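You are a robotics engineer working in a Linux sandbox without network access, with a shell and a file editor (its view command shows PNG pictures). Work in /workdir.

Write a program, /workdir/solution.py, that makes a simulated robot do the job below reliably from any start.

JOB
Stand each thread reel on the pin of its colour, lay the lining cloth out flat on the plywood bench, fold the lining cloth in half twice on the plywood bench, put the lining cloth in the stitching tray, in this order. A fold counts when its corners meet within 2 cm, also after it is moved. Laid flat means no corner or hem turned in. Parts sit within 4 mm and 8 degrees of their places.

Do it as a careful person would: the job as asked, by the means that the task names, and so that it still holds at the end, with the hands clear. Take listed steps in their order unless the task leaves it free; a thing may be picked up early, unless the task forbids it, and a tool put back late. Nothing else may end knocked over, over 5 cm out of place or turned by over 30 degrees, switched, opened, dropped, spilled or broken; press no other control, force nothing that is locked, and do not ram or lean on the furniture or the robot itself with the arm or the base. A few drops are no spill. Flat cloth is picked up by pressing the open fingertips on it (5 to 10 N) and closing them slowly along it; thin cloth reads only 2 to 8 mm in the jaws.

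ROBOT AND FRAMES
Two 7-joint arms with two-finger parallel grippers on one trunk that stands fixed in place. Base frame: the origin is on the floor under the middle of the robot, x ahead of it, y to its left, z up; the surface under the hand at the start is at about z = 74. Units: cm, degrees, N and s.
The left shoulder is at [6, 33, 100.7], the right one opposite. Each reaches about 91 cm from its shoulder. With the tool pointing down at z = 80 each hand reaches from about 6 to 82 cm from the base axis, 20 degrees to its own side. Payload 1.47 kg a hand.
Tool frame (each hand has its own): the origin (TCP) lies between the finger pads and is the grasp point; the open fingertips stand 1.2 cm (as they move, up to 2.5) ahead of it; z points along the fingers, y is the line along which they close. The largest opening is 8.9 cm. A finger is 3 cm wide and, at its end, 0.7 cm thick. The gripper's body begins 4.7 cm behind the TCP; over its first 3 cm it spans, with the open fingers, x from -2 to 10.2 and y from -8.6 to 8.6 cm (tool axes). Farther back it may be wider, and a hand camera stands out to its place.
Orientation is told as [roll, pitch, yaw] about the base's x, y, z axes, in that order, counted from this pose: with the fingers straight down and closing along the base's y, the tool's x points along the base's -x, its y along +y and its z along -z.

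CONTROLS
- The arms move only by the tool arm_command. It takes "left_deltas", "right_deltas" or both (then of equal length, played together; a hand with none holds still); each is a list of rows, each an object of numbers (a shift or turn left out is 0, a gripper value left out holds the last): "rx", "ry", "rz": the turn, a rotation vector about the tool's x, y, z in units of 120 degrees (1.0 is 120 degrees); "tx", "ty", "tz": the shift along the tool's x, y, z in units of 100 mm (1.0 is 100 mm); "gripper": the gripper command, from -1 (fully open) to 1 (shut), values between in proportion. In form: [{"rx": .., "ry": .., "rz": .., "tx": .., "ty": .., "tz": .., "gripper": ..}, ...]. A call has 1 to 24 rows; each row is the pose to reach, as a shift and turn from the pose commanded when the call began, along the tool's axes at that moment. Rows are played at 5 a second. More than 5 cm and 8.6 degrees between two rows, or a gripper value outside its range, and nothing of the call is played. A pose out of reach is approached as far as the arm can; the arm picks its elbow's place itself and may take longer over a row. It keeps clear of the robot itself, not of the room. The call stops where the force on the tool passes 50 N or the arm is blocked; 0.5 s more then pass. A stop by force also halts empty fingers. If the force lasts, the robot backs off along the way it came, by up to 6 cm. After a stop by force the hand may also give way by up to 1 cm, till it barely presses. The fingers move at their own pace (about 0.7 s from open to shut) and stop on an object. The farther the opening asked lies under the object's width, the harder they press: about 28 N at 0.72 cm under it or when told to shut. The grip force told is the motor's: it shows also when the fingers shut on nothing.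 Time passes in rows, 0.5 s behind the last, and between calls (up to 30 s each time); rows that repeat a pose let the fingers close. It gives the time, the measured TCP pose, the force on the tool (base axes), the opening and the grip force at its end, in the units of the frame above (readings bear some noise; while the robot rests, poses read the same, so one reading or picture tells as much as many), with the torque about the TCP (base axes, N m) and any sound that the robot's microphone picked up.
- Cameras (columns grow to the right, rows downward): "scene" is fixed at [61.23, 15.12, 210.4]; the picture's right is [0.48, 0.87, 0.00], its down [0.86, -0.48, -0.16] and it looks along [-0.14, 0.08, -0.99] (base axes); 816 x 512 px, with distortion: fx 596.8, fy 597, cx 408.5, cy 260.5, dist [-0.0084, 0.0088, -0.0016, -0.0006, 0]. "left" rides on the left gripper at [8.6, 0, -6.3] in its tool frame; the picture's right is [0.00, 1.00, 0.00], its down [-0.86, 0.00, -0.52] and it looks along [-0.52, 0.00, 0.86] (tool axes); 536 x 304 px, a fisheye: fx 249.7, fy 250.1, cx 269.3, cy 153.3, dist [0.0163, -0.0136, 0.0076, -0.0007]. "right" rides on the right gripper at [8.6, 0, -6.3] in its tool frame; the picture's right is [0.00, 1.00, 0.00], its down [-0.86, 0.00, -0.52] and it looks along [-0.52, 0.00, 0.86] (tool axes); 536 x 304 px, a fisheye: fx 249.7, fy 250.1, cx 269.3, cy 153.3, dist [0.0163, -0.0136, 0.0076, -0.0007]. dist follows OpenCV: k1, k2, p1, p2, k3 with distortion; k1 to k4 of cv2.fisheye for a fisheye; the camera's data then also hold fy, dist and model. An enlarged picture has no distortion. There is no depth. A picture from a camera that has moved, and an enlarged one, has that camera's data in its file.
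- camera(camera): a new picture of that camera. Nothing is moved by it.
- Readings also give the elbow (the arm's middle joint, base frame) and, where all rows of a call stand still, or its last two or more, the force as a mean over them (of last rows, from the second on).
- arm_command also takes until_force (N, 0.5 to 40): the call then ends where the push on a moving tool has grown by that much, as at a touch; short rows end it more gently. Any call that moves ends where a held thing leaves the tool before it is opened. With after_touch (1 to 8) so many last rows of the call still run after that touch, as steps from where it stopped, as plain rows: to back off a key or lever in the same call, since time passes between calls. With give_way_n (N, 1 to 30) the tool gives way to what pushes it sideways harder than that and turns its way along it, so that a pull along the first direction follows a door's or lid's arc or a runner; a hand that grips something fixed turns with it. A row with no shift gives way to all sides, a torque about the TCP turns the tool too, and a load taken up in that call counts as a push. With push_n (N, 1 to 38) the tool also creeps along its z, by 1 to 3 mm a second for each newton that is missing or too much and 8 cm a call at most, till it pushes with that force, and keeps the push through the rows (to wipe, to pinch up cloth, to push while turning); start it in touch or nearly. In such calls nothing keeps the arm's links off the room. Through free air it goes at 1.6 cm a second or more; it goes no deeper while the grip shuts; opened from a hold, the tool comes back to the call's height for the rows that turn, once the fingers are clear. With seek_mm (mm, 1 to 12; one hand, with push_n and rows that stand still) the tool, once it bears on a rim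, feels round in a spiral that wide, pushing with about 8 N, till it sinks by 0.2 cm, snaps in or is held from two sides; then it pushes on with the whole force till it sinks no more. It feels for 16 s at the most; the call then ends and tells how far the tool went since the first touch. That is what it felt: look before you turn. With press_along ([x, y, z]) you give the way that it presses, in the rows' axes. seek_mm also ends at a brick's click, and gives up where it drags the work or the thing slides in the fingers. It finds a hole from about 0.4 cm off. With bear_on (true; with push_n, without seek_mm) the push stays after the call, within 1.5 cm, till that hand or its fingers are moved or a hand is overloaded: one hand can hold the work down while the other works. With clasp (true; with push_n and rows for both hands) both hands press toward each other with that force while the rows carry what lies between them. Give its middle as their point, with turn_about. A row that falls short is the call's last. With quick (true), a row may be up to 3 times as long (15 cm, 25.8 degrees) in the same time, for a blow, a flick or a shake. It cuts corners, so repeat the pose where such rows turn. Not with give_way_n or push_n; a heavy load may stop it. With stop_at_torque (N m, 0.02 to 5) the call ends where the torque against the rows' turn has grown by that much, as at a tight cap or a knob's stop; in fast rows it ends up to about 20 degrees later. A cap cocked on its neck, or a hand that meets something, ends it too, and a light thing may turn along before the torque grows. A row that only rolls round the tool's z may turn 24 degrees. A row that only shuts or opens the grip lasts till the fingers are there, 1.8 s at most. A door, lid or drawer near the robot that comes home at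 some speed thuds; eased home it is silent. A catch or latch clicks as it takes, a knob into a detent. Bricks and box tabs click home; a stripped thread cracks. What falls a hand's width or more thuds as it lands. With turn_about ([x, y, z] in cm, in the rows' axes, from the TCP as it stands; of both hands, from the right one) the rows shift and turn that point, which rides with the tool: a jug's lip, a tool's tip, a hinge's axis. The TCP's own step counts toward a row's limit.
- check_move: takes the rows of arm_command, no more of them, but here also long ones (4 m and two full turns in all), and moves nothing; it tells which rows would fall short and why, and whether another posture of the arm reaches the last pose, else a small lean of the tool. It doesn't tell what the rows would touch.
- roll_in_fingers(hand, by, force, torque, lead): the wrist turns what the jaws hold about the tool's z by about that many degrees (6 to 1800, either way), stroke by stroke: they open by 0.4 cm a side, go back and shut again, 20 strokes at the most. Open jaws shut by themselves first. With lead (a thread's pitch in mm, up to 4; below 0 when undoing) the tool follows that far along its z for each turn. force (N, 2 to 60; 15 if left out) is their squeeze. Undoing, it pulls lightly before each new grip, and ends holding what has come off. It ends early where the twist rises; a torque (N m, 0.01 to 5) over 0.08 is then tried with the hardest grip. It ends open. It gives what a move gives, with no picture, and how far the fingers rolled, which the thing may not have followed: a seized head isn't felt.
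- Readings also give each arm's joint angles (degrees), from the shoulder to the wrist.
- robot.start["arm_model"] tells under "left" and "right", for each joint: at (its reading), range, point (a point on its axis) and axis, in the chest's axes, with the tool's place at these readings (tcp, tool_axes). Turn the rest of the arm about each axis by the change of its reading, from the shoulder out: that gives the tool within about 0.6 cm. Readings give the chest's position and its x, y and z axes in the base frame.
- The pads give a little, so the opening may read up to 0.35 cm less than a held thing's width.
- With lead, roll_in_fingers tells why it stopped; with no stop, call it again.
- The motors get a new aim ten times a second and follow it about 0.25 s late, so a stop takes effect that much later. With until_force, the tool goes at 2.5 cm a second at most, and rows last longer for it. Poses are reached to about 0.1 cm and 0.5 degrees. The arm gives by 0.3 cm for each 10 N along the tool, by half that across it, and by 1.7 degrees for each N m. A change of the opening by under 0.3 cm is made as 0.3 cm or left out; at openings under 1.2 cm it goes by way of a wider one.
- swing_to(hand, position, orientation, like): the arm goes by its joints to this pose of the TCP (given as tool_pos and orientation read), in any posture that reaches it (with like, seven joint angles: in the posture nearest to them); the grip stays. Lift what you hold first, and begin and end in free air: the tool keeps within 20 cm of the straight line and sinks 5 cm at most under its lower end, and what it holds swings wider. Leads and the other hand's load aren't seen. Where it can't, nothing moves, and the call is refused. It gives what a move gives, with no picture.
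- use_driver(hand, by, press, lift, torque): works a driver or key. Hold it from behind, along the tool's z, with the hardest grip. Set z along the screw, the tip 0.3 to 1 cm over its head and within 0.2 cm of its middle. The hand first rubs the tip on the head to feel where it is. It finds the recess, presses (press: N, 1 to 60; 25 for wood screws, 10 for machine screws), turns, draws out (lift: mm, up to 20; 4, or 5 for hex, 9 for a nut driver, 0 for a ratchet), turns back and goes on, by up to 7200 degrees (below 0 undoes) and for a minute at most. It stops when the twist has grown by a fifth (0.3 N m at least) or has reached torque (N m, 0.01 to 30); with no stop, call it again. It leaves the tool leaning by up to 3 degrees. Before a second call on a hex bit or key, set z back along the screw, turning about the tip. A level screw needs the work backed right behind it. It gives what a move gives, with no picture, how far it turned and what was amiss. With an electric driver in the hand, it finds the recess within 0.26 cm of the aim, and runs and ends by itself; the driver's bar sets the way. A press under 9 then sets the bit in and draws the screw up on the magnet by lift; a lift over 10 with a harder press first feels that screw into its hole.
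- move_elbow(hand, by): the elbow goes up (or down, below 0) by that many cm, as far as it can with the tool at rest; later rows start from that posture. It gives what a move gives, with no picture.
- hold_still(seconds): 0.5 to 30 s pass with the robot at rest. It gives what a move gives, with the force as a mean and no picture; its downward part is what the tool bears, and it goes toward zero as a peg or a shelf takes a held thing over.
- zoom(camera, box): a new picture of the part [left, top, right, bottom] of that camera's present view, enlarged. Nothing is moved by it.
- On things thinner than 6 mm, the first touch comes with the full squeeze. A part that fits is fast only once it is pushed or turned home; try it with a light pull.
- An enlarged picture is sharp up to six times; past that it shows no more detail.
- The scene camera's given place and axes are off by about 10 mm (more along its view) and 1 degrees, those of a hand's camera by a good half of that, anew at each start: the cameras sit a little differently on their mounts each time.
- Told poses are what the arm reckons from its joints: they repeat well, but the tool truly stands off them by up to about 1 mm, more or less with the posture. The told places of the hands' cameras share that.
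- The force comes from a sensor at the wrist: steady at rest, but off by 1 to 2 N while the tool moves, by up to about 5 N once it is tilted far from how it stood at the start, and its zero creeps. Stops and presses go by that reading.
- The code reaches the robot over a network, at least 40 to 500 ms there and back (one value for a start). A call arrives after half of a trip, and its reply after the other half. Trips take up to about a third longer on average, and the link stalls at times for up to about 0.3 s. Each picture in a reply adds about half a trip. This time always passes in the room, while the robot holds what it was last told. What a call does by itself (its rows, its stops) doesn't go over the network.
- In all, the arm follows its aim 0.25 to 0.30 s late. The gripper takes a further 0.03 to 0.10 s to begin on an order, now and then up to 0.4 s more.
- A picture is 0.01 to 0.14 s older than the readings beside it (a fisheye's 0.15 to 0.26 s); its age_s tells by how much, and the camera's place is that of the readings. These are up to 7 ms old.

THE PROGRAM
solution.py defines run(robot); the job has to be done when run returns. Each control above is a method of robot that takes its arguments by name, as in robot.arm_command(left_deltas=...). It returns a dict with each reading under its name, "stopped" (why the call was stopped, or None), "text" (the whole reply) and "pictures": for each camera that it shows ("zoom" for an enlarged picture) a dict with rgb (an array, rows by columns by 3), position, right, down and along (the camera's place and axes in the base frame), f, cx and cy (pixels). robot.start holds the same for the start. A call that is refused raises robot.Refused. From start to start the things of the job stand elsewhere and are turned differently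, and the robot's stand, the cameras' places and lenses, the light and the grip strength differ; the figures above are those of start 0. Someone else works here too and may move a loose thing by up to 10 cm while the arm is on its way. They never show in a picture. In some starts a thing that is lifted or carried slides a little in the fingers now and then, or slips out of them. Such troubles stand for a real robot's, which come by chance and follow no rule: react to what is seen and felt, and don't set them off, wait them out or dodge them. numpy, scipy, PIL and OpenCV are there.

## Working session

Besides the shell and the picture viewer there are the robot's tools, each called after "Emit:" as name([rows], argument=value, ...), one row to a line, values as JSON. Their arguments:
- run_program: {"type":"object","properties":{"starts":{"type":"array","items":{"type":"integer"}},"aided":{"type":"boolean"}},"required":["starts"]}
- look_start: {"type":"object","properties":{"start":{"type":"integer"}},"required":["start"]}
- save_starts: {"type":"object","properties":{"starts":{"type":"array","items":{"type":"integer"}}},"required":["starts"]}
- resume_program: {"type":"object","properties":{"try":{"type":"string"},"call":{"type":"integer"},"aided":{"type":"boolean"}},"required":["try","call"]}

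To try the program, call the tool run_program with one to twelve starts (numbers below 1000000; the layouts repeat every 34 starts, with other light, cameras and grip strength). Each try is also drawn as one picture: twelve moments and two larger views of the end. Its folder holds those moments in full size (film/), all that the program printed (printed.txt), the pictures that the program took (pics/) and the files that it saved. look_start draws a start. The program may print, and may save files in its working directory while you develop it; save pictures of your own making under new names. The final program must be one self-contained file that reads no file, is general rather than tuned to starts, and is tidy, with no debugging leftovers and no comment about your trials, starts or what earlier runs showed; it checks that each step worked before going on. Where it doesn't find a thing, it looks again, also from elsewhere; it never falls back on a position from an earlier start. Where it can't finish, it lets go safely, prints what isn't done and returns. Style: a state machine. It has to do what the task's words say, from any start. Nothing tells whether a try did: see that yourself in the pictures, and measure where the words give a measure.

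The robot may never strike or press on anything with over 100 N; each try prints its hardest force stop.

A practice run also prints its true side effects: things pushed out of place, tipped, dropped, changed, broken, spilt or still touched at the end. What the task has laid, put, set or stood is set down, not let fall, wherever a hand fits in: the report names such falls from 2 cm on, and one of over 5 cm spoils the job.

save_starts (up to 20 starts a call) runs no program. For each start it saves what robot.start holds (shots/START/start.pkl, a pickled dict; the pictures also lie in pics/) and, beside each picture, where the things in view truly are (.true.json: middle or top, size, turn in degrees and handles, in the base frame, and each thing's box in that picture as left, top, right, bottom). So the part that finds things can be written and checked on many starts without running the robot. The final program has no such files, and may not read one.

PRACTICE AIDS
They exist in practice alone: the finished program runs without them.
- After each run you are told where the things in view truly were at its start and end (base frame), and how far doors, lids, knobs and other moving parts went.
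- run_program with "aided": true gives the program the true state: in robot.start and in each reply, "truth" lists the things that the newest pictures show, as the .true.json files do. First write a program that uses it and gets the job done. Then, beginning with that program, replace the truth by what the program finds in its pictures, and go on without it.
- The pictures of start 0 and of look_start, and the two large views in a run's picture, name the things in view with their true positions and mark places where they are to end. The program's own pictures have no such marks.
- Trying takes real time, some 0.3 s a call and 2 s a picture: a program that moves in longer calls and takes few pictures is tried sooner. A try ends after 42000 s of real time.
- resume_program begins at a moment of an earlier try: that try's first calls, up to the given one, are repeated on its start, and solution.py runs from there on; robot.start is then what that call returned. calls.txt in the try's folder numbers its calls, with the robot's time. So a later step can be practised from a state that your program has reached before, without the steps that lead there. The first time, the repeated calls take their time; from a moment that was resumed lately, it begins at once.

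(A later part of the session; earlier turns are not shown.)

```bash
cd /workdir; cat src/z_main.py exp/dbg.py exp/res.py exp/quick.py exp/x12.py; cat dev/z.sh dev/last.sh
```

```text
# ---------------------------------------------------------------- the state machine

MOST_STATES, MOST_SETBACKS, MOST_SECONDS = 400, 40, 3000.0
CLOTH_STEPS = ("laid out flat", "folded once", "folded twice", "in the stitching tray")


class Job(ReelStates, ClothStates):
    """Each state does one step, checks it and returns the next state. A setback leads to the
    fallback state of the present part of the job."""

    def __init__(self, robot):
        self.body = Body(robot)
        self.place = Workplace(self.body)
        self.fallback = self.survey
        self.tries = Counter()
        self.colour = self.hand = self.tilt = self.spot = self.lying = None
        self.last_seen = at(self.place.corner + [25.0, 95.0], BENCH_Z)
        self.gripping, self.barred = False, []
        self.cloth = self.touch_up = self.toward_fold = self.ridge = self.packet = self.routes = None
        self.holding = {}
        self.folds = self.cloth_steps = self.lifted_area = 0
        self.trailed = way(0.0)

    def run(self):
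        state = self.survey
        for _ in range(MOST_STATES):
            if not state or self.tries["setbacks"] > MOST_SETBACKS or self.body.readings["time_s"] > MOST_SECONDS:
                break
            try:
                state = self.enter(state)
            except (Setback, self.body.robot.Refused):
                self.tries["setbacks"] += 1
                state = self.fallback
        if state:
            self.give_up()
        for colour in set(COLOURS) - self.place.seated:
            print(f"Not done: the {colour} reel is not on its pin.")
        for step in CLOTH_STEPS[self.cloth_steps:]:
            print(f"Not done: the lining cloth is not {step}.")

    def enter(self, state):
        return state()

    def give_up(self):
        """Sets down what a hand holds and takes both hands up."""
        body = self.body
        holders = [self.hand] if self.gripping else list(self.holding)
        with suppress(Setback, body.robot.Refused):
            if holders:
                body.attempt({hand: body.pose(hand).at_height(BENCH_Z + 3.5) for hand in holders}, until_force=3)
            body.attempt({"open": dict.fromkeys(HANDS, PINCH_OPENING), "wait": 0.8})
            for hand in HANDS:
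                body.withdraw(hand, TRAVEL_Z, self.place.furniture())


def run(robot):
    Job(robot).run()


import time as _time, json as _json, traceback as _tb
np.set_printoptions(precision=2,suppress=True,linewidth=200)
_t0=_time.time()
_log=open('log.txt','w')
_n=[0]
LIMIT=[3300,900]
class _Watchdog(BaseException): pass
_states=[0]; _cloth=[0]
def log(*a,**k): print(*a,file=_log,flush=True,**k)
def truth(b,name): return [t for t in b.readings.get('truth',[]) if t['name']==name]
def cloth_truth(b):
    c=truth(b,'lining cloth')
    return c[0] if c else None
_jl=open('joints.jsonl','w')
_call=Body.call
def _logged(self,control,**a):
    if _time.time()-_t0>LIMIT[0] or _n[0]>LIMIT[1]:
        log('WATCHDOG'); raise _Watchdog()
    _n[0]+=1; before={h:self.joints(h) for h in HANDS}
    try: r=_call(self,control,**a)
    except self.robot.Refused as e:
        log(f'  #{_n[0]} REFUSED',e); raise
    _jl.write(_json.dumps({'n':_n[0],'control':control,'args':a,**{k:v for k,v in r.items() if k not in('pictures',)}})+'\n'); _jl.flush()
    if control in('camera','zoom'):
        log(f"  #{_n[0]} {control} {a['camera']}")
        for p in r['pictures'].values(): p['n']=_n[0]
        return r
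    s=f"  #{_n[0]} [{r.get('time_s',0):.1f}s real {_time.time()-_t0:.0f} cpu {_time.process_time():.0f}] {control[:5]} { {k:v for k,v in a.items() if isinstance(v,(int,float))} or ''}"
    for h in HANDS:
        if h+'_deltas' in a or a.get('hand')==h:
            p=self.pose(h); s+=f" {h[0].upper()} {p.pos} h{p.heading:.0f} l{np.round(p.lean)} w{self.opening(h)} F{self.force(h)} T{np.round(np.array(r[h+'_wrist_torque'])@p.axes,2)}"
            if 'like' in a: s+=f" dq {np.abs(self.joints(h)-before[h]).max():.0f} off {np.abs(self.joints(h)-a['like']).max():.1f}"
    log(s)
    ex=[l for l in r['text'].split('\n') if not l.startswith(('left_','right_','chest','time_s','left joints','right joints','taken','stops so far','hardest'))]
    if ex: log('       ',' '.join(ex)[:260])
    c=cloth_truth(self)
    if c and _cloth[0] and control=='arm_command': log('      C',' '.join(','.join(map(str,p)) for p in c['own_corners']),c['lies_open'],c['top_z'])
    return r
Body.call=_logged
_enter=Job.enter
def _entered(self,state):
    _states[0]+=1
    if _states[0]>600 or _time.time()-_t0>LIMIT[0]:
        log('WATCHDOG'); raise _Watchdog()
    log('STATE',state.__name__,*([self.colour,self.hand,self.tilt,self.spot] if 'reel' in state.__name__ else []))
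    try: nxt=_enter(self,state)
    except (Setback,self.body.robot.Refused) as e:
        log('SETBACK',e); raise
    except Exception:
        log('CRASH',_tb.format_exc()); raise
    if state.__name__=='begin_cloth': _cloth[0]=1
    if state.__name__=='look_at_cloth':
        o=self.cloth; c=cloth_truth(self.body)
        log(f'  LOOK #{_n[0]} area {o.area:.0f} sides {o.sides} uneven {o.unevenness:.1f} folds {self.cloth_steps-1 if self.cloth_steps else None} stuck {self.tries["stuck"]}',c and (c['lies_open'],c['own_corners']))
    if state.__name__ in('survey','begin_cloth'):
        p=self.place
        for c in p.cameras.values(): log('CAM',c.name,c.error)
        log('PLACE',p.corner,p.tray,p.board,p.standing)
        _json.dump({'cams':{c.name:[c.error.tolist(),c.wood.tolist()] for c in p.cameras.values()},'corner':p.corner.tolist(),'tray':[*p.tray.centre,p.tray.yaw],'board':p.board and [*p.board.centre,p.board.yaw]},open('calib.json','w'))
    if state.__name__=='find_reel': log('  LYING',self.lying,self.place.standing.get(self.colour))
    if self.body.readings.get('truth') and 'reel' in state.__name__ and state.__name__ not in('choose_reel','plan_reel'):
        log('  TRUTH',[(*t['centre'],t['tilt']) for t in truth(self.body,'thread reel')])
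    return nxt
Job.enter=_entered
_pinch=Job.pinch
def _pinched(self,grips):
    _pinch(self,grips)
    for h,(p,t) in grips.items(): log(f'  PINCH {h} spot {p.spot} in {bearing(p.sweep):.0f} ridge {not p.anchored} open {p.opening} F {p.force} h{t.heading:.0f} lean {np.round(t.lean)} -> w {self.body.opening(h)}')
    for h,(p,t) in grips.items():
        c=cloth_truth(self.body)
        if isinstance(p,Scoop) and c:
            q=self.body.pose(h); C=np.array(c['own_corners']); r=(C-q.tips)@q.axes
            log(f'  NOTE jaw over {p.overhang:.1f} S {length(C[:,None]-C).max():.1f} up',-r[:,2].round(1),'x',r[:,0].round(1),'y',r[:,1].round(1))
Job.pinch=_pinched
_trail=Job.trail_down
def _trailed(self,steps,*a):
    h=next(iter(steps[0])); d=steps[-1][h].tips-steps[-5][h].tips
    log(f'  TRAIL hands {len(steps[0])} dir {bearing(d):.0f} run {length(d[:2]):.0f}',*[f'{h} {p.tips} h{p.heading:.0f} l{np.round(p.lean)} hung h{steps[-5][h].heading:.0f} l{np.round(steps[-5][h].lean)}' for h,p in steps[-1].items()])
    return _trail(self,steps,*a)
Job.trail_down=_trailed
_run=run
def run(robot):
    try: _run(robot)
    except _Watchdog: print('WATCHDOG')

MOMENTS={}
MOMENTS['074_start9:122']={'cams': {'scene': [[-0.21596368973652835, 0.04055866839079676, 0.6812712704215488, -0.2229467222302335, 0.0552974086418969, -0.1062363853677146, 0.0653566537030294], [5.014997959136963, 0.1335315704345703, -0.25928258895874023]], 'left': [[0.09870690356005093, 0.9216045625161126, -0.03303291600039953, 0.15161193917917107, -0.12573934084722244, 0.3318802428645862, 0.2491022734102416], [5.097259044647217, 0.09584808349609375, -0.23841094970703125]], 'right': [[-0.11344922754574518, -0.3581884857477035, -0.9625799193264681, -0.29259338964681575, 0.3102936893722169, -0.6274643839801365, -0.11096712366936703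], [5.106330394744873, 0.12088155746459961, -0.2480168342590332]]}, 'corner': [25.0, -62.5], 'tray': [55.601643259671015, -36.00890767462269, 105.53908657446229], 'board': [44.0, 35.5, 177.0], 't': 304.3}
MOMENTS['074_start32:179']={'cams': {'scene': [[0.277321978345881, 0.06489311372100348, -0.18080779937544644, 0.7050039121823751, 0.1612905022180133, 0.3469699459719965, -0.17061666056348562], [4.905487060546875, 0.13815021514892578, -0.299405574798584]], 'left': [[-0.14861234750045538, 0.1692335179842617, -0.11342600818124139, -0.3152805360912884, -0.4632320077690259, 0.8618330546926947, 0.4163827206746871], [4.859783172607422, 0.16589689254760742, -0.293912410736084]], 'right': [[0.19191732174754675, -0.3301173385837855, -1.2743309909535474, -0.008993146244459656, 0.2098118360886102, -0.15986776316375256, 0.0051013087052572785], [4.862411022186279, 0.18739748001098633, -0.3248610496520996]]}, 'corner': [25.0, -42.5], 'tray': [53.11064933909741, -10.409366455192396, 7.413727708055446], 'board': [47.5, 54.5, 3.0], 't': 406.0}
MOMENTS['074_start5:216']={'cams': {'scene': [[0.07368781446741858, -0.3595487007710693, -0.5987874752417756, 0.11489562728034729, 0.022894358193211426, -0.07769147635853808, -0.3276561250592184], [4.791478633880615, 0.1849222183227539, -0.3395071029663086]], 'left': [[-0.18455007019458078, 0.034282086326187455, 0.12429204040879671, -0.6716565609199654, 0.6509815649521132, 0.4043058800512257, 0.20395851166636664], [4.977148532867432, 0.14864063262939453, -0.32811594009399414]], 'right': [[0.2238312442914681, 0.06205854258006558, -0.4391114333988637, -0.07903568789039558, -0.1873455469640734, 0.6201322386470305, -0.08066795424008477], [4.882306098937988, 0.18610239028930664, -0.3502025604248047]]}, 'corner': [20.0, -57.5], 'tray': [68.58261330176707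, -28.12411858908636, 43.97932777467706], 'board': [40.0, 40.5, 3.0], 't': 496.6}
MOMENTS['074_start32:203']={'cams': {'scene': [[0.277321978345881, 0.06489311372100348, -0.18080779937544644, 0.7050039121823751, 0.1612905022180133, 0.3469699459719965, -0.17061666056348562], [4.905487060546875, 0.13815021514892578, -0.299405574798584]], 'left': [[-0.14861234750045538, 0.1692335179842617, -0.11342600818124139, -0.3152805360912884, -0.4632320077690259, 0.8618330546926947, 0.4163827206746871], [4.859783172607422, 0.16589689254760742, -0.293912410736084]], 'right': [[0.19191732174754675, -0.3301173385837855, -1.2743309909535474, -0.008993146244459656, 0.2098118360886102, -0.15986776316375256, 0.0051013087052572785], [4.862411022186279, 0.18739748001098633, -0.3248610496520996]]}, 'corner': [25.0, -42.5], 'tray': [53.11064933909741, -10.409366455192396, 7.413727708055446], 'board': [47.5, 54.5, 3.0], 't': 481.2}
MOMENTS['084_start9:165']={**MOMENTS['074_start9:122'],'t':400.}
MOMENTS['086_start9:x']={**MOMENTS['074_start9:122'],'t':470.}
class _Proxy:
    def __init__(s,r,start): s._r,s.start=r,start
    def __getattr__(s,k): return getattr(s._r,k)
def resumed(robot):
    st=dict(robot.start); st.update(robot.hold_still(seconds=.5)); pics={}
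    for c in('left','right','scene'):
        r=robot.camera(camera=c); pics[c]=r['pictures'][c]
    st['pictures']=pics; st['truth']=r.get('truth',[])
    name=Q.get('m') or min(MOMENTS,key=lambda k:abs(MOMENTS[k]['t']+2-st['time_s'])); M=MOMENTS[name]; log('MOMENT',name,st['time_s'])
    global find_bench,_t0
    _t0=_time.time()
    fb=find_bench; find_bench=lambda v:np.array(M['corner'])
    j=Job(_Proxy(robot,st)); p=j.place; find_bench=fb
    for c,(e,w) in M['cams'].items(): p.cameras[c].error=np.array(e); p.cameras[c].wood=np.array(w,np.float32)
    p.doubt=0.; p.tray=Frame(np.array(M['tray'][:2]),M['tray'][2]); p.board=M['board'] and Frame(np.array(M['board'][:2]),M['board'][2])
    for t in truth(j.body,'stitching tray'):
        if 'centre' in t and length(np.array(t['centre'][:2])-p.tray.centre)>1.5: log('TRAY MOVED',t)
    for c,t in zip(COLOURS,truth(j.body,'thread reel')):
        if t['centre'][2]>78.5: p.seated=set(COLOURS)
        else: p.standing[c]=np.array(t['centre'])+[0,0,2.8]
    _json.dump({k:v for k,v in M.items() if k!='t'},open('calib.json','w'))
    j.begin_cloth(); _cloth[0]=1
    return name,j
def CT(j): return np.array(cloth_truth(j.body)['own_corners'])
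def run(robot):
    try: experiment(*resumed(robot))
    except _Watchdog: print('WATCHDOG')
    except Exception: log('CRASH',_tb.format_exc()); print(_tb.format_exc()[-600:])

# practice only: stand the loose reels aside instead of pinning them
def _choose(self):
    p=self.place
    for c in COLOURS:
        if self.tries[c]<8 and (c not in p.standing or p.standing[c][1]<p.board.centre[1]-5):
            self.colour=c; self.tries[c]+=1
            if c not in p.standing: return self.find_reel
            for tilt in GRIP_TILTS:
                if not self.reel_route('left',p.standing[c],tilt,REEL_OPENING): continue
                for x in (52,58,46,64,40):
                    s=at([x,p.board.centre[1]+10],79.6)
                    if min(length(s[:2]-t[:2]) for t in p.standing.values())>5 and self.reel_route('left',s,tilt,REEL_OPENING):
                        self.hand,self.tilt,self.spot='left',tilt,s; return self.take_reel
            return self.choose_reel
    return self.begin_cloth
_choose.__name__='choose_reel'
Job.choose_reel=_choose

LIMIT[:]=[2400,3000]
_look=Job.look_at_cloth
def _look2(self):
    n=_look(self); log('  MISFIT',*[f'{self.misfit(k):.2f}' for k in range(3)],f'bare {self.place.bare(self.cloth.rim).min():.1f}')
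    if n is None: log('DONE'); raise _Watchdog()
    return n
_look2.__name__='look_at_cloth'
Job.look_at_cloth=_look2
MOST_SECONDS=9000
#!/bin/bash
cd /workdir; echo "Q=dict($2)" > exp/q.py; ./build.sh exp/dbg.py exp/res.py exp/wlib.py exp/slib.py exp/q.py exp/$1.py
#!/bin/bash
cd /workdir; d=$(ls -d runs/* | tail -1); echo $d $(date +%H:%M); grep -E "PINCH|LOOK|SETB|CRASH|Error|NOTE" $d/log.txt | sed -E 's/(uneven \S+ folds \S+).*/\1/' | cut -c1-230 | uniq | tail -${1:-12}; cp $d/sheet.png tmp/a.png
```

```bash
cd /workdir; cat src/e_outline.py; cat dev/dry12.py; cat dev/seq.py
```

```text
# ---------------------------------------------------------------- seeing the cloth

def cloth_share(seen):
    """From 0 beside the red cloth to 1 on it; a half on its edge."""
    return np.nan_to_num(np.clip(seen[..., 1] / 0.84, 0, 1) * (seen[..., 2] < 0.17 + 0.25 * seen[..., 1]))


def largest_patch(mask):
    labels, count = ndimage.label(ndimage.binary_opening(mask, iterations=2))
    if not count:
        return labels > 0
    patch = labels == 1 + np.bincount(labels.ravel())[1:].argmax()
    return ndimage.binary_fill_holes(ndimage.binary_dilation(patch, iterations=3, mask=mask))


def fit_line(points):
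    """A point of the line through points, its way from first to last, and how far they stray from it."""
    middle = points.mean(0)
    _, spread, axes = np.linalg.svd(points - middle, full_matrices=False)
    return middle, axes[0] * np.sign(axes[0] @ (points[-1] - points[0]) + 1e-9), spread[1] / math.sqrt(len(points))


def crossing(a, a_way, b, b_way):
    return a + a_way * ((b - a) @ across(b_way)) / (a_way @ across(b_way) + 1e-9)


@dataclass
class Tip:
    """A point of the cloth's outline that juts out. ways: along the outline, ahead and back.
    corner: where these would meet. quality: from 0 to 1, how much it looks like a free corner of the cloth."""
    index: int
    point: np.ndarray
    ways: tuple
    corner: np.ndarray
    quality: float


class Outline:
    """The cloth as a view shows it in the plan. rim: points around it, anticlockwise, STEP apart."""

    STEP = 0.25

    def __init__(self, view, low, high, z=BENCH_Z + CLOTH_THICKNESS):
        self.grid = Grid(low, high, 0.125)
        seen = cv2.GaussianBlur(np.nan_to_num(view.tones_at(self.grid.points(z))), (0, 0), 0.8)
        self.mask = largest_patch(cloth_share(seen) > 0.5)
        self.area = self.mask.sum() * self.grid.cell ** 2
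        if self.area < 60.0:
            raise Setback("the lining cloth is not to be seen")
        contours, _ = cv2.findContours(self.mask.astype(np.uint8), cv2.RETR_EXTERNAL, cv2.CHAIN_APPROX_NONE)
        rim = ndimage.gaussian_filter1d(self.grid.place(max(contours, key=len)[:, 0, ::-1]), 1.0, axis=0, mode="wrap")
        run = np.concatenate([[0.0], np.cumsum(length(np.diff(rim, axis=0)))])
        self.rim = np.column_stack([np.interp(np.arange(0.0, run[-1], self.STEP), run, line) for line in rim.T])
        self.depth = ndimage.distance_transform_edt(self.mask) * self.grid.cell
        lightness = seen[..., 0]
        self.creases = np.abs(cv2.GaussianBlur(lightness, (0, 0), 1.0) - cv2.GaussianBlur(lightness, (0, 0), 3.0))

    def inner_edges(self, inset=2.0):
        """The points inside the rim where a hem or a sharp fold shows."""
        return self.grid.place(np.argwhere((self.creases > 0.03) & (self.depth > inset)))

    def turned_back(self, corners=()):
        """Whether long edges show inside the rim, or short ones near some corners."""
        near = [(length(self.inner_edges(1.35) - corner) < 7.0).sum() for corner in corners]
        return max([len(self.inner_edges()) / 15, *near]) * self.grid.cell ** 2 > 0.4

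    def stretch(self, index, start, end):
        """The rim's points between two distances along it from a point."""
        steps = np.linspace(start, end, round(abs(end - start) / self.STEP) + 1) / self.STEP
        return self.rim[(index + np.round(steps).astype(int)) % len(self.rim)]

    @cached_property
    def tips(self):
        ahead, back = unit(np.roll(self.rim, -8, 0) - self.rim), unit(self.rim - np.roll(self.rim, 8, 0))
        turn = np.degrees(np.arctan2((across(back.T).T * ahead).sum(1), (back * ahead).sum(1)))
        return [self.tip(k) for k in np.flatnonzero((turn > 30) & (turn == ndimage.maximum_filter1d(turn, 21, mode="wrap")))]

    def tip(self, index):
        (a, ahead, a_stray), (b, back, b_stray) = (fit_line(self.stretch(index, 0.75 * s, 5.0 * s)) for s in (1, -1))
        point = self.rim[index]
        angle = (bearing(back) - bearing(ahead)) % 360
        corner = crossing(a, ahead, b, back)
        blunt = length(corner - point)
        inside = point + Grid((0.0, 0.0), (6.0, 6.0), 0.25).points(0.0)[..., :2] @ np.array([ahead, back])
        inside = inside[self.grid.read(self.depth, inside) > 0.9]
        creased = np.mean(self.grid.read(self.creases, inside) > 0.02) if len(inside) else 1.0
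        quality = (np.interp(angle, (15, 50, 78, 100, 125, 160), (0.5, 0.8, 1.0, 1.0, 0.3, 0.1))
                   * np.interp(blunt, (0.4, 1.2), (1.0, 0.5))
                   * np.interp(a_stray + b_stray, (0.08, 0.3), (1.0, 0.6))
                   * np.interp(creased, (0.02, 0.3), (1.0, 0.6)))
        return Tip(index, point, (ahead, back), corner if blunt < 1.5 else point, float(quality))

    def worth(self, a, b):
        """How likely it is that the cloth falls open when it hangs from two tips: most of all if
        a whole edge runs from the one to the other."""
        apart = length(a.point - b.point)
        run = self.STEP * min((a.index - b.index) % len(self.rim), (b.index - a.index) % len(self.rim))
        whole = max(np.interp(run - side, (-9.0, -1.0, 1.0, 5.0), (0.0, 1.0, 1.0, 0.0)) * weight
                    for side, weight in zip(CLOTH_SIDES, (1.0, 0.85)))
        straight = np.interp(apart / run, (0.82, 0.95, 0.99), (0.0, 0.8, 1.0))
        return (a.quality + b.quality + min(a.quality, b.quality)) * (0.4 + whole * straight) * min(apart / 32.0, 1.0)

    @cached_property
    def corners(self):
        """Those of the four-sided figure that fits the rim, anticlockwise."""
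        corners = cv2.boxPoints(cv2.minAreaRect(self.rim.astype(np.float32))).astype(float)
        for tolerance in (3.0, 1.0):
            sides = []
            for a, b in zip(corners, np.roll(corners, -1, 0)):
                along, off = Frame(a, bearing(b - a)).local(self.rim).T
                near = (np.abs(off) < tolerance) & (along > tolerance) & (along < length(b - a) - tolerance)
                sides.append(fit_line(self.rim[near])[:2] if near.sum() > 20 else (a, unit(b - a)))
            corners = np.array([crossing(*sides[k - 1], *sides[k]) for k in range(4)])
        return corners

    @property
    def sides(self):
        return length(np.roll(self.corners, -1, 0) - self.corners)

    @property
    def unevenness(self):
        """How far the rim and its four-sided figure are apart at the most."""
        figure = self.corners.astype(np.float32)
        return max(max(abs(cv2.pointPolygonTest(figure, tuple(point), True)) for point in self.rim[::2]),
                   length(self.rim[:, None] - self.corners).min(0).max())
"""folds, push and tray on the kinematic mock"""
from why import *
def rect(c,yaw,w,d): return G['Frame'](np.array(c),yaw).place([(0,-w/2),(d,-w/2),(d,w/2),(0,w/2)])
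if __name__=='__main__':
  for n in map(int,sys.argv[1:]):
    m,j,p,C0=dry_job(n,.3); C=C0[:,:2]; out=[n,f'{p.corner[0]:.0f}']; t0=time.process_time(); stretchy(j); T=[0]
    if os.environ.get('WIDE'): C=rect(j.places_to_lay(43)[0].centre,j.places_to_lay(43)[0].yaw,43,37.1)
    def lap(): t=time.process_time(); d=t-max(T[0],t0); T[0]=t; return f'({d:.0f}s)'
    tk=j.take; taken=[]; j.take=lambda r:(taken.append(r),tk(r))[1]
    sl=j.slide; j.slide=lambda r:(taken.append(r),sl(r))[1]
    hr=j.hang_routes; H=[]; j.hang_routes=lambda *a:(H.append(a),hr(*a))[1]
    HOW={}; KEEP=[]; tr=j.tray_route; j.tray_route=lambda l,*c:(KEEP.append(tr(l,*c)),HOW.__setitem__(id(KEEP[-1]),c),KEEP[-1])[2]
    def info(): r=taken[-1][0]; return f'{r.hand[0]} l{length(r.note[1].lean):.0f} room{r.room:.1f}'
    try:
        j.cloth=outline(C); park(p); ap=j.approach; A=[]; j.approach=lambda r:(A.append(r),ap(r))[1]; j.pat_corners(); out.append('pat'+''.join(r[0].hand[0] for r in A)+lap()); park(p)
        if j.fold_once()!=j.look_at_cloth: raise G['Setback']('NOFOLD')
        _,fr,half,draped=H[-1]; S=fr.place(G['rectangle'](-half,half))
        out.append(f'f1{"D" if draped else ""} n{len(H)} {fr.centre.round()}/{fr.yaw:.0f} free{p.bare(fr.place(G["filling"](-half,half))).min():.0f}'+lap())
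        for first in eval(os.environ.get("FIRST","(0,1)")):
          try:
            j.cloth=outline(S); park(p); j.tries['pinches']=first; j.tries['pushes']=0
            if j.fold_again()!=j.look_at_cloth: raise G['Setback']('NOF2')
            s=fr.local(taken[-1][0].note[0].spot)[0]; r=taken[-1][0]; out.append(f'f2 {s:.0f} '+info()+f' L{length(r.keys[-2].lean):.0f} s{length(r.keys[-2].pos-r.keys[-3].pos):.0f}')
            C=fr.place(G['rectangle']((-half[0],-half[1]),(0,half[1])) if s>0 else G['rectangle']((0,-half[1]),half))
            j.toward_fold=-taken[-1][0].note[0].sweep; j.holding={}; j.cloth=outline(C); park(p); j.cloth=outline(C); park(p)
            while (nx:=j.push_to_edge())==j.look_at_cloth:
                r=taken[-1][0]; d=(r.keys[2].pos-r.keys[1].pos)[:2]; d=d-(.3+.5+j.cloth.unevenness if d@j.toward_fold>0 else 1.5+j.cloth.unevenness)*G['unit'](d); C=C+d; out.append(f'p{d.round()}o{r.note[0].opening:.0f}')
                j.cloth=outline(C); park(p)
            if nx!=j.put_in_tray: raise G['Setback'](f'NOPUSH {C.mean(0).round()}')
            j.put_in_tray()
            r=taken[-1][0]; y=j.routes[1]; out.append(f"D{r.note[0].cant:.0f} "+info()+f' y{r.note[0].spot[1]:.0f} {HOW[id(y)]} L{length(y.keys[-3].lean):.0f} s{length(y.keys[-3].pos-y.keys[-4].pos):.0f} r{y.room:.1f}'+lap())
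          except G['Setback'] as e: out.append(repr(e)); j.holding={}
    except G['Setback'] as e: out.append(repr(e))
    print(*out,sep=' | ',flush=True)
import sys,re,glob,numpy as np
N={'lift_cloth':'Li','lay_cloth':'La','fold_once':'F1','fold_again':'F2','draw_back':'B','recover_cloth':'rec','pat_corners':'pat','pat_ends':'pe','pat_in_tray':'pt','square_up':'sq','push_to_edge':'P','put_in_tray':'T'}
def spread(C,n):
    D=np.linalg.norm(C[:,None,:]-C[None],axis=2)
    return min(max(D[0,1],D[2,3]),max(D[0,3],D[1,2])) if n==1 else D.max()
for d in sorted(glob.glob(f'/workdir/runs/{sys.argv[1]}_start*'),key=lambda d:int(d.split('start')[-1])):
    if len(sys.argv)>2 and d.split('start')[-1] not in sys.argv[2:]: continue
    o=[];on=0;look=None
    for l in open(d+'/log.txt'):
        if l.startswith('STATE begin_cloth') or l.startswith('MOMENT'): on=1
        if not on: continue
        if l.startswith('STATE'):
            n=l.split()[1]
            if n not in('look_at_cloth','begin_cloth'): o.append(N.get(n,n))
        elif l.startswith('  MISFIT'): mis=[float(v) for v in l.split()[1:4]]
        elif l.startswith('  PINCH') and o and o[-1][:2] in('F1','F2','T') : o[-1]+=' w'+l.split()[-1]
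        elif l.startswith('  LOOK'):
            m=re.search(r'#(\d+) area (\d+) .*uneven (\S+) folds (\S+) stuck \d+ (.*)',l); t=eval(m[5]); a=int(m[2]); k=0 if a>1000 else 1 if a>620 else 2
            s=f'[#{m[1]} {a}'+(f' m{mis[k]:.1f}' if mis[k]<5 else '')
            if t and mis[k]<5 and k: s+=f' S{spread(np.array(t[1]),k):.1f}'
            o.append(s+']')
        elif l.startswith(('SETBACK','CRASH')): o.append('!'+l.strip()[8:40])
        elif l.startswith('DONE'): o.append('DONE')
    print(d.split('start')[-1],' '.join(o).replace('Li La','L'))
```

```bash
cd /workdir; cat src/f_world.py; cat exp/u4.py; cat runs/104_start13/calib.json; grep -n -E "#1(2[6-9]|3[0-9]) " runs/104_start13/log.txt | cut -c1-140; head -c 600 runs/104_start13/calls.txt; grep -E "^ *13[01]\b" runs/104_start13/calls.txt
```

```text
# ---------------------------------------------------------------- the workplace

HAND_CAMERA, HAND_CAMERA_AIM = np.array([8.6, 0.0, -6.3]), unit([-0.42, 0.0, 0.91])
TRAVEL_Z, SHELF_Z = 91.0, 116.0


class Workplace:
    """What is known of the bench and the things on it, and the ways to look at them."""

    def __init__(self, body):
        self.body = body
        pictures = body.robot.start["pictures"]
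        self.cameras = {name: Camera(name, pictures[name]) for name in ("scene", *HANDS)}
        self.first_views = [self.view(name, pictures[name]) for name in self.cameras]
        self.corner = find_bench(self.first_views)
        self.doubt = 2.0
        self.tray = self.board = None
        self.standing, self.seated, self.heap = {}, set(), []
        self.parkings = {}

    @property
    def bounds(self):
        return self.corner, self.corner + [BENCH_DEPTH, BENCH_WIDTH]

    def pin(self, colour):
        return self.tray.place(PINS[COLOURS.index(colour)])

    def seat(self, colour):
        """Where the top of a reel is on its pin."""
        return at(self.pin(colour), SEATED_TOP_Z)

    def reel_tops(self, but=None):
        tops = {**self.standing, **{colour: self.seat(colour) for colour in self.seated}}
        return [top for colour, top in tops.items() if colour != but]

    def ground(self, xy):
        """The height of what a reel stands on at a place."""
        if (np.abs(self.tray.local(xy)) < TRAY_HALF).all():
            return DISC_Z if self.tray.local(xy)[1] > PIN_ROW - 3.4 else TRAY_FLOOR_Z
        on_board = self.board and (np.abs(self.board.local(xy)) < BOARD_HALF).all()
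        return BENCH_Z + BOARD_THICKNESS if on_board else BENCH_Z

    def furniture(self):
        """The walls along the bench's left and far edges, the shelf on struts over its far right
        corner, the robot's own stand and all that is behind it."""
        (_, right), (far, left) = self.bounds
        return [block((50.0, left + 50.3), (200.0, 50.0), rounding=self.doubt),
                block((far + 50.0, 0.0), (50.0, 200.0), rounding=self.doubt),
                block((far, right), (28.5, 35.0), 130.0, 113.5, rounding=self.doubt),
                *[block((far, right + aside), (out, 1.0), 130.0, low, rounding=self.doubt)
                  for aside in (3.2, 31.7) for out, low in ((8.0, 103.0), (15.0, 107.0), (22.0, 110.5))],
                block((0.0, 0.0), (STAND_FRONT, 48.0), BENCH_Z),
                block((-5.0, 0.0), rounding=3.0),
                block((-67.0, 0.0), (50.0, 200.0))]

    def blocks(self, but=None):
        """All that the hands must keep off, but for one reel."""
        blocks = self.furniture() + self.heap
        blocks += [block(top, top=top[2], rounding=REEL_RADIUS) for top in self.reel_tops(but)]
        blocks += [block(pin, top=PIN_TOP_Z, rounding=0.3) for pin in self.tray.place(PINS)] + self.board_blocks()
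        x, y = np.subtract(TRAY_HALF, 0.5)
        for middle, half in (((x, 0), (0, y)), ((-x, 0), (0, y)), ((0, -y), (x, 0)), ((0, y), (x, 0))):
            blocks.append(block(self.tray.place(middle), half, TRAY_RIM_Z, yaw=self.tray.yaw, rounding=0.5))
        return blocks + [block(self.pin("white"), (x, 3.4), DISC_Z, yaw=self.tray.yaw)]

    def board_blocks(self):
        board = self.board
        return [block(board.centre, BOARD_HALF, BENCH_Z + BOARD_THICKNESS, yaw=board.yaw)] if board else []

    def bare(self, points, margin=0.5):
        """How far points of the bench are from its front edge, the board, and a margin round the tray."""
        blocks = [block(self.tray.centre, TRAY_HALF, yaw=self.tray.yaw, rounding=margin), *self.board_blocks()]
        return np.minimum(gaps(at(points, BENCH_Z / 2), blocks), points[..., 0] - self.corner[0])

    def in_tray(self, points):
        return (np.abs(self.tray.local(points) - TRAY_BAY) < np.add(TRAY_BAY_HALF, 0.5)).all()

    def overall(self, height=86.0):
        """The furniture, and a layer over the whole bench that covers whatever may be on it."""
        return self.furniture() + [block(np.mean(self.bounds, 0), (BENCH_DEPTH / 2, BENCH_WIDTH / 2), height)]

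    def go(self, route):
        self.body.travel(route, self.overall())

    def view(self, name, picture):
        body = self.body
        arms = [body.arm[h].balls(body.joints(h)[None], body.opening(h)) for h in HANDS]
        return View(self.cameras[name], picture, [ball for middles, radii in arms for ball in zip(middles[0], radii)])

    def look(self, name):
        return self.view(name, self.body.call("camera", camera=name)["pictures"][name])

    def look_closer(self, points):
        """An enlarged picture of the scene that covers some points."""
        whole = self.first_views[0]
        pixels = whole.pixels(points, anywhere=True).reshape(-1, 2)
        low = np.clip(pixels.min(0), 0, whole.size - 60)
        box = [int(v) for v in (*low, *np.clip(pixels.max(0), low + 60, whole.size))]
        return self.view("scene", self.body.call("zoom", camera="scene", box=box)["pictures"]["zoom"])

    def nearer_hand(self, point):
        return min(HANDS, key=lambda hand: length(point[:2] - self.body.arm[hand].shoulder[:2]))

    def look_at(self, hand, target, turn=0.0, tilt=25.0, distance=28.0):
        """Points a hand's camera at a target, as nearly from the asked side as the arm can."""
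        outward = self.body.arm[hand].outward(target)
        options = []
        for t, lean, far in itertools.product(range(-100, 101, 20), (0, 12, 25, 40, 55), (0, 5, 12)):
            pose = Pose.tilted(target, outward + t, lean)
            pose = pose.shifted(-pose.axes @ (HAND_CAMERA + (distance + far) * HAND_CAMERA_AIM))
            behind = max(0.0, self.corner[0] - pose.pos[0])
            options.append((abs(t - turn) + abs(lean - tilt) + 4 * far + 10 * behind, [pose]))
        self.go(self.body.best_route(hand, options, MAX_OPENING, self.overall()))
        return self.look(hand)

    def parking(self, hand):
        """A place on a hand's own side, out of the other's way and the scene camera's view."""
        if (hand, self.doubt) not in self.parkings:
            arm, options = self.body.arm[hand], []
            for facing, reach, z in itertools.product(range(-20, 61, 10), (25, 30, 36), (95, 101)):
                pos = at(arm.shoulder[:2] + reach * way(SIDE[hand] * facing), z)
                options.append((2 * abs(reach - 30) - z / 3 - facing, [Pose.tilted(pos, SIDE[hand] * (facing - 15))]))
            lane = Grid(self.corner + [2.0, 20.0], self.corner + [50.0, 97.0], 1.5).points(BENCH_Z)

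            def price(route):
                middles, radii = arm.balls(route.postures, PINCH_OPENING)
                view = View(self.cameras["scene"], self.first_views[0].picture, zip(middles[0], radii))
                return route.price + 3 * view.hidden(lane).sum()

            routes = self.body.routes(hand, options, MAX_OPENING, self.overall())
            self.parkings[hand, self.doubt] = min(routes, key=lambda route: (route.room < 0, price(route)))
        return self.parkings[hand, self.doubt]

    def park(self, hand):
        route = self.parking(hand)
        if length(self.body.pose(hand).pos - route.keys[0].pos) > 1.0:
            self.go(route)

    def loose_tops(self, view, reach=200.0):
        """The reel tops over the bench in a view but for those at the pins, which a pin on a pale disc may feign."""
        low, high = np.clip(view.position[:2] + [[-reach], [reach]], *self.bounds)
        pins = self.tray.place(PINS)
        return [(top, colour) for top, colour in find_reel_tops(view, low - 1.0, high + 1.0)
                if length(pins - view.slid(top, DISC_Z)[:2]).min() > DISC_RADIUS
                and length(pins - view.slid(top, SEATED_TOP_Z)[:2]).min() > REEL_RADIUS]

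    def calibrate(self, views):
        """Adjusts the cameras and the places of tray and reels till all their lines of sight meet."""
        tops = [(view, top, colour) for view in views for top, colour in self.loose_tops(view)]
        named = [(top, colour) for view, top, colour in tops if colour and length(top - view.position) < 70.0]
        reels = {colour: np.median([top for top, c in named if c == colour], 0) for _, colour in named}
        sightings = []
        for view in views:
            tray = find_tray(view, self.tray.centre - 30.0, self.tray.centre + 30.0)
            seen = {COLOURS.index(colour): disc for colour, disc in (find_discs(view, tray) if tray else {}).items()}
            for k, guess in enumerate(reels.values(), len(PINS)):
                near = min((top for v, top, _ in tops if v is view), key=lambda t: length(t - guess), default=guess + 9)
                if length(near - guess) < (4.5 if view.camera.name == "scene" else 3.0):
                    seen[k] = near
            if seen:
                sightings.append((view, list(seen), view.pixels(list(seen.values()), anywhere=True)))
        doubts = np.concatenate([camera.doubt for camera in self.cameras.values()])

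        def misses(unknowns, heights, height_doubt, tolerance):
            errors, tray, places = np.split(unknowns, [len(doubts), len(doubts) + 3])
            for camera, error in zip(self.cameras.values(), errors.reshape(3, -1)):
                camera.error = error
            self.tray, self.standing = Frame(tray[:2], tray[2]), dict(zip(reels, places.reshape(-1, 3)))
            marks = np.vstack([at(self.tray.place(PINS), DISC_Z), places.reshape(-1, 3)])
            off = np.vstack([view.pixels(marks[seen], anywhere=True) - pixels for view, seen, pixels in sightings]) / 0.5
            off /= np.sqrt(1 + length(off) / tolerance + (length(off) / (3 * tolerance)) ** 2)[:, None]
            return np.concatenate([errors / doubts, (places[2::3] - heights) / height_doubt, off.ravel()])

        unknowns = np.concatenate([0 * doubts, self.tray.centre, [self.tray.yaw], *reels.values()])
        for height_doubt, tolerance in ((0.5, 20.0), (0.03, 3.0)):
            heights = np.array([self.ground(self.standing.get(c, reels[c])) + REEL_HEIGHT for c in reels])
            unknowns = least_squares(misses, unknowns, args=(heights, height_doubt, tolerance), max_nfev=10).x
            misses(unknowns, heights, height_doubt, tolerance)
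            self.board = find_board([v for v in views if v.camera.name != "right"], *self.bounds, self.tray)
        self.corner, self.doubt = find_front(views[-1], find_bench(self.first_views + views[-1:])), 0.0

    def fit_tray(self, middles):
        """Moves the tray so that its pins are under the middles of their colours."""
        if middles:
            own = np.array([PINS[COLOURS.index(colour)] for colour in middles])
            seen = np.array(list(middles.values()))[:, :2]
            yaw = bearing((own[:, 0] - own[:, 0].mean()) @ seen) if len(middles) > 2 else self.tray.yaw
            self.tray = Frame(seen.mean(0) - Frame(np.zeros(2), yaw).place(own.mean(0)), yaw)

    def note_tray(self, view):
        """Brings the tray's place up to date. Returns the free discs and the seated tops that show."""
        def marks(tray):
            tops = find_seated(view, tray)
            discs = {c: middle for c, middle in find_discs(view, tray).items() if c not in self.seated | set(tops)}
            return len(discs) + len(tops), tray, discs, tops

        found = marks(self.tray)
        if found[0] < 3:
            middle = self.pin("white")
            rough = find_tray(view, middle - 28.0, middle + 28.0, self.seated, self.tray.yaw + np.arange(-60, 61, 2))
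            found = max(found, marks(rough or self.tray), key=lambda option: option[0])
        _, self.tray, discs, tops = found
        self.fit_tray({**discs, **tops})
        return discs, tops

    def note_board(self, view):
        board = self.board and find_board([view], *self.bounds, self.tray)
        if board and 1.5 < length(board.centre - self.board.centre) < 12.0:
            self.board = board

    def note_reels(self, view):
        """Brings the places of the standing reels in a hand's view up to date. Returns their colours."""
        seen = set()
        for top, colour in self.loose_tops(view, 26.0):
            z = self.ground(top) + REEL_HEIGHT
            if gaps(at(top, BENCH_Z), self.heap) > 2.0 or top[2] < z + 0.7:
                top = view.slid(top, z)
            lost = set(COLOURS) - self.seated - set(self.standing)
            known = [c for c, old in self.standing.items() if length((top - old)[:2]) < 2.4]
            if known and colour not in lost:
                colour = known[0]
            elif len(lost) == 1 and not colour:
                colour, = lost
            if colour and colour not in self.seated | seen:
                self.standing = {c: old for c, old in self.standing.items() if c not in known} | {colour: top}
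                seen.add(colour)
        return seen

    def note_heap(self, view):
        """Covers the cloth with blocks that grow higher toward its middle."""
        grid = Grid(*self.bounds, 0.5)
        inside = ndimage.distance_transform_edt(largest_patch(cloth_share(view.tones_at(grid.points(76.0))) > 0.5))
        cells = np.argwhere(inside[::7, ::7] > 1) * 7
        self.heap = [block(grid.place(cell), top=min(83.0, 77.5 + 0.6 * inside[tuple(cell)]), rounding=2.0)
                     for cell in cells]

    def cloth_outline(self):
        """The cloth as the scene camera sees it, or a hand's where the shelf is in the way."""
        with suppress(NoWay):
            self.park("left")
        for hand in reversed(HANDS):
            self.park(hand)
        grid = Grid(self.bounds[0] - 4.0, self.bounds[1], 0.5)
        points = grid.points(BENCH_Z)
        scene = self.look("scene")
        self.note_tray(scene)
        self.note_board(scene)
        points = points[largest_patch(cloth_share(scene.tones_at(points)) > 0.5)]
        if not len(points):
            raise Setback("the lining cloth is not to be seen")
        around, middle = points[::5, None] + at(4.0 * spokes(8), 0.0), points.mean(0)
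        z = self.ground(middle) + CLOTH_THICKNESS
        if self.in_tray(middle) and gaps(scene.slid(around, SHELF_Z), self.furniture()).min() < 0:
            bay = at(self.tray.place(TRAY_BAY), z)
            return Outline(self.look_at(self.nearer_hand(bay), bay, tilt=12.0, distance=38.0), bay - 26.0, bay + 26.0, z)
        return Outline(self.look_closer(around), points.min(0) - 4.0, points.max(0) + 4.0, z)

def popq():
    L=open('/workdir/exp/queue.txt').read().split('\n'); L=[l for l in L if l.strip()]
    try: open('/workdir/exp/queue.txt','w').write('\n'.join(L[1:]))
    except Exception as e: log('NOTE cannot write',e)
    return eval('dict('+L[0]+')')
def jaw(j,h,tag):
    p=j.body.pose(h); C=CT(j); r=(C-p.tips)@p.axes; r[:,2]*=-1
    log('NOTE',tag,f'S {length(C[:,None]-C).max():.1f} w {j.body.opening(h)} up',r[j.order,2].round(1),'x',r[j.order,0].round(1),'y',r[j.order,1].round(1))
def spose(spot,sweep,turn,opening,z,cant):
    pose=turn.leaning(cant*sweep); x,y,ahead=pose.axes.T
    anchor=at(spot,BENCH_Z+1.5*abs(x[2]))+(z-BENCH_Z)*ahead/ahead[2]
    return pose.to(anchor-opening/2*y*np.sign(y[:2]@sweep)-tip_ahead(opening)*ahead)
import re
def play(j,h,t,aim):
    while t:
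        r=j.body.play({h:t[:24]},aim and {h:aim})
        if r['stopped'] and 'left the tool' in r['stopped']:
            k=int(re.search(r'row (\d+)',r['stopped'])[1]); log('NOTE left at',k); t=t[k-1+(k==1):]; aim=None
        else: j.body.check(r); aim=t[:24][-1][0]; t=t[24:]
def setup(j):
    j.cloth=j.place.cloth_outline(); j.folds=2; j.trailed=way(180.)
    C=CT(j)[:,:2].mean(0); M=side_middles(j.cloth.corners); k=int(np.argmax(M[:,1]))%2; d=unit(M[k]-M[k+2]); j.toward_fold=d*np.sign(d@(M.mean(0)-C))
def experiment(name,j):
    q=popq(); log('NOTE Q',q); b=j.body
    setup(j); j.order=np.argsort(CT(j)[:,2]); note(j,'start')
    if q.get('pat'): j.pat_ends(); setup(j); note(j,'pat')
    if q.get('push'):
        s=j.scoop_for(j.cloth.corners); j.slide(j.push_routes(-4*q['push']*unit(s.aside)-q['push']*s.sweep)); setup(j); note(j,'pushed')
    s=j.scoop_for(j.cloth.corners); u=s.sweep; C=CT(j); hem=np.median(C[:,:2]@u)
    D,c0,c1,F=q.get('D',4.2),q.get('c0',20.),q.get('c1',0.),q.get('F',6.)
    if 'brink' in q: D=q['brink']+(j.place.corner[0]-1.5*abs(u[1])-(s.spot+(hem-s.spot@u)*u)[0])/u[0]
    spot=s.spot+(hem+D-s.spot@u)*u; brink=(spot[0]+1.5*abs(u[1])-j.place.corner[0])/u[0]
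    o0=(D+q.get('gap',.5))/math.cos(math.radians(c0)) if q.get('wide') else (D+q.get('gap',.3))*math.cos(math.radians(c0))
    log('NOTE overhang',D-brink,'brink',brink,'o0',o0,'layers',((C[:,:2]@u-hem)[j.order]).round(1))
    opts={}
    for h in HANDS:
        o=[]
        for side in(90,-90):
            turn=b.arm[h].unwound(Pose.tilted(at(spot,BENCH_Z),bearing(u)+side,0.)); g=spose(spot,u,turn,o0,BENCH_Z,c0); sh=spose(spot,u,turn,0.,BENCH_Z+.5,c1)
            o.append((0.,[g.at_height(TRAVEL_Z),g,sh,sh.raised(8.)],turn))
        opts[h]=j.cloth_routes({h:o},o0)
    R=cheapest(opts.values())
    if not R: log('NOTE no route'); return
    r,=R; h=r.hand; turn=r.note; j.place.park(OTHER[h]); j.place.go(r); log('NOTE hand',h,turn.heading,r.room)
    P_=lambda o,z,c:spose(spot,u,turn,o,z,c)
    b.move({h:r.keys[1].raised(7.),'open':{h:o0}}); b.move({h:P_(o0,BENCH_Z+2.2,c0)},speed=8.); free=b.force(h)[2]
    z=BENCH_Z+q.get('z0',0.); b.move({h:P_(o0,z,c0)},speed=4.); aim=P_(o0,z,c0); push=b.force(h)[2]-free
    z-=ARM_GIVE*max(F-push,-10) if F else 0.; log('NOTE push',push,z); snap(j,h,'down')
    pressed,ease=q.get('pressed',1.4),q.get('ease',.4)
    touch=np.clip((brink+.4)/math.cos(math.radians(c0)),q.get('tmin',2.2),o0)
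    def rows(marks): return [(P_(*st),st[0]) for a,bb in zip(marks,marks[1:]) for st in np.linspace(a,bb,max(5,int(abs(a[2]-bb[2])/5)+1))]
    if q.get('direct'):
        z2=z+q.get('rise',0); o1=q.get('o1',o0/2); t=rows([(o0,z,c0),(o1,z,c0)]); z=z2; spot=spot+q.get('deeper',0)*u; t+=[(t[-1][0].blend(P_(1.,z,c0),k),o1+(1.-o1)*k) for k in(.2,.4,.6,.8,1)]; play(j,h,t,aim); jaw(j,h,'near'); snap(j,h,'near')
        t2=[(P_(o,z+.2,c0),o) for o in(1.,.5,0,0,0,0)]
    else:
        t=rows([(o0,z,c0),(touch,z,c0),(touch,z,c1)]); play(j,h,t,aim); jaw(j,h,'upright'); snap(j,h,'upright'); aim=t[-1][0]
        t=rows([(touch,z,c1),(pressed,z,c1)]); play(j,h,t,aim); jaw(j,h,'pressed'); snap(j,h,'pressed')
        e=P_(pressed,BENCH_Z+ease,c1); t2=[(e,o) for o in((pressed,2.2,2.2,1.6,1.,.4,0,0,0) if q.get('reopen',1) else (pressed,1.,.4,0,0,0))]
    play(j,h,t2,t[-1][0]); jaw(j,h,'shut'); snap(j,h,'shut')
    p=b.pose(h); b.move({h:p.shifted(at(1.*u,5.))},speed=8.); jaw(j,h,'lift5'); snap(j,h,'lift5')
    if q.get('high',0):
        p=b.pose(h); b.move({h:replace(p,lean=(0.,0.)).shifted(at(9.*u,18.))},speed=12.); jaw(j,h,'hang'); snap(j,h,'hang')
{"cams": {"scene": [[0.11531272136574047, 0.3029777806834392, 2.1168312623577807, -0.6950955114330245, 0.1415253406954123, 0.03397758259205337, 0.6987797083105729], [4.831715106964111, 0.14763593673706055, -0.2809023857116699]], "left": [[-0.11508035321634154, -0.39242794904594247, -0.6391090006759629, 0.1049784059204247, -0.01940585894125763, 0.10307282538615338, 0.28200907836035166], [4.897063732147217, 0.12812089920043945, -0.2925248146057129]], "right": [[0.04151547264583378, -0.18629816114315814, 0.47435368186508703, -0.24855076147159677, -0.12001739352066879, 0.38631043819413374, 0.17668268459253025], [4.8330912590026855, 0.1862506866455078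, -0.33190250396728516]]}, "corner": [24.5, -52.5], "tray": [56.02725407482501, -23.783608190788343, 275.90182515530927], "board": [47.0, 44.0, 177.0]}233:  #126 [261.3s real 738 cpu 10] arm_c  L [36.01 27.79 78.04] h-0 l[ -7. -30.] w2.97 F[-0.2  0.3  0.8] T[0.04 0.08 0.02]
235:  #127 [264.7s real 753 cpu 10] arm_c  L [35.94 33.86 91.08] h-1 l[ -7. -30.] w2.97 F[-0.6  0.1  0.9] T[0.04 0.09 0.01]
238:  #128 [266.7s real 755 cpu 10] swing  L [28.93 52.31 95.02] h25 l[ 0. -0.] w2.97 F[-0.3  0.3  0.5] T[-0.04  0.04  0.01] dq 58 off 1.3
239:  #129 camera scene
240:  #130 zoom scene
242:  LOOK #130 area 398 sides [21.87 18.36 21.29 18.18] uneven 0.9 folds 1 stuck 0 (0.25, [[25.4, 29.4, 74.1], [31.7, 22.4, 74.6], [25.7, 2
244:  #131 [269.9s real 760 cpu 10] swing  R [ 56.38 -29.49 102.03] h-17 l[-2. -8.] w3.52 F[ 0.1 -0.1  0.1] T[ 0.01 -0.   -0.01] dq 47 off 4
245:  #132 [271.7s real 763 cpu 10] swing  R [36.45 26.04 91.01] h0 l[-7. -1.] w3.52 F[-0.4 -0.1  0.6] T[ 0.03  0.07 -0.  ] dq 56 off 2.4
246:  #133 [273.5s real 765 cpu 10] arm_c  R [36.66 26.49 83.68] h0 l[-7.  1.] w0.0 F[ 0.  -0.2  0.1] T[ 0.03  0.01 -0.01]
248:  #134 [276.2s real 769 cpu 10] arm_c {'until_force': 15.0} R [36.49 26.28 78.34] h0 l[-7.  0.] w0.0 F[ 0.2 -0.2  0.2] T[ 0.03 -0.01 -0.
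250:  #135 [277.4s real 775 cpu 10] arm_c  R [36.53 26.37 76.86] h0 l[-7. -0.] w0.0 F[-0.9 -2.   5.8] T[0.04 0.09 0.  ]
252:  #136 [282.9s real 811 cpu 10] arm_c  R [33.81 26.23 78.85] h0 l[-7. -0.] w0.0 F[-0.1 -0.1 -0.1] T[ 0.01  0.   -0.  ]
254:  #137 [288.3s real 842 cpu 10] arm_c  R [31.16 27.54 77.  ] h0 l[-7. -0.] w0.0 F[0.  0.2 0.4] T[-0.03 -0.01 -0.01]
256:  #138 [293.7s real 870 cpu 10] arm_c  R [28.49 27.51 77.48] h0 l[-7. -0.] w0.0 F[ 0.   0.  -0.2] T[0. 0. 0.]
258:  #139 [295.9s real 877 cpu 10] arm_c  R [28.51 28.85 78.93] h0 l[-7. -0.] w0.0 F[ 0.2  0.  -0.2] T[ 0.   -0.03 -0.  ]
1 3.0 s swing_to
2 3.0 s camera
3 6.0 s swing_to
4 6.0 s camera
5 7.8 s swing_to
6 7.8 s camera
7 10.4 s swing_to
8 10.5 s camera
9 13.5 s swing_to
10 16.4 s swing_to
11 16.4 s camera
12 19.1 s swing_to
13 19.1 s camera
14 20.7 s swing_to
15 20.7 s camera
16 23.0 s swing_to
17 23.1 s camera
18 25.7 s swing_to
19 25.8 s camera
20 30.1 s swing_to
21 31.1 s arm_command
22 31.1 s camera
23 33.8 s arm_command
24 35.8 s arm_command
25 38.3 s swing_to
26 40.4 s arm_command
27 42.7 s arm_command
28 44.8 s arm_command
29 44.8 s camera
30 46.4 s swing_to
31 47.4 s arm_command
32 47.5 s camera
33 50.1 s 130 267.1 s zoom
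131 269.9 s swing_to
```

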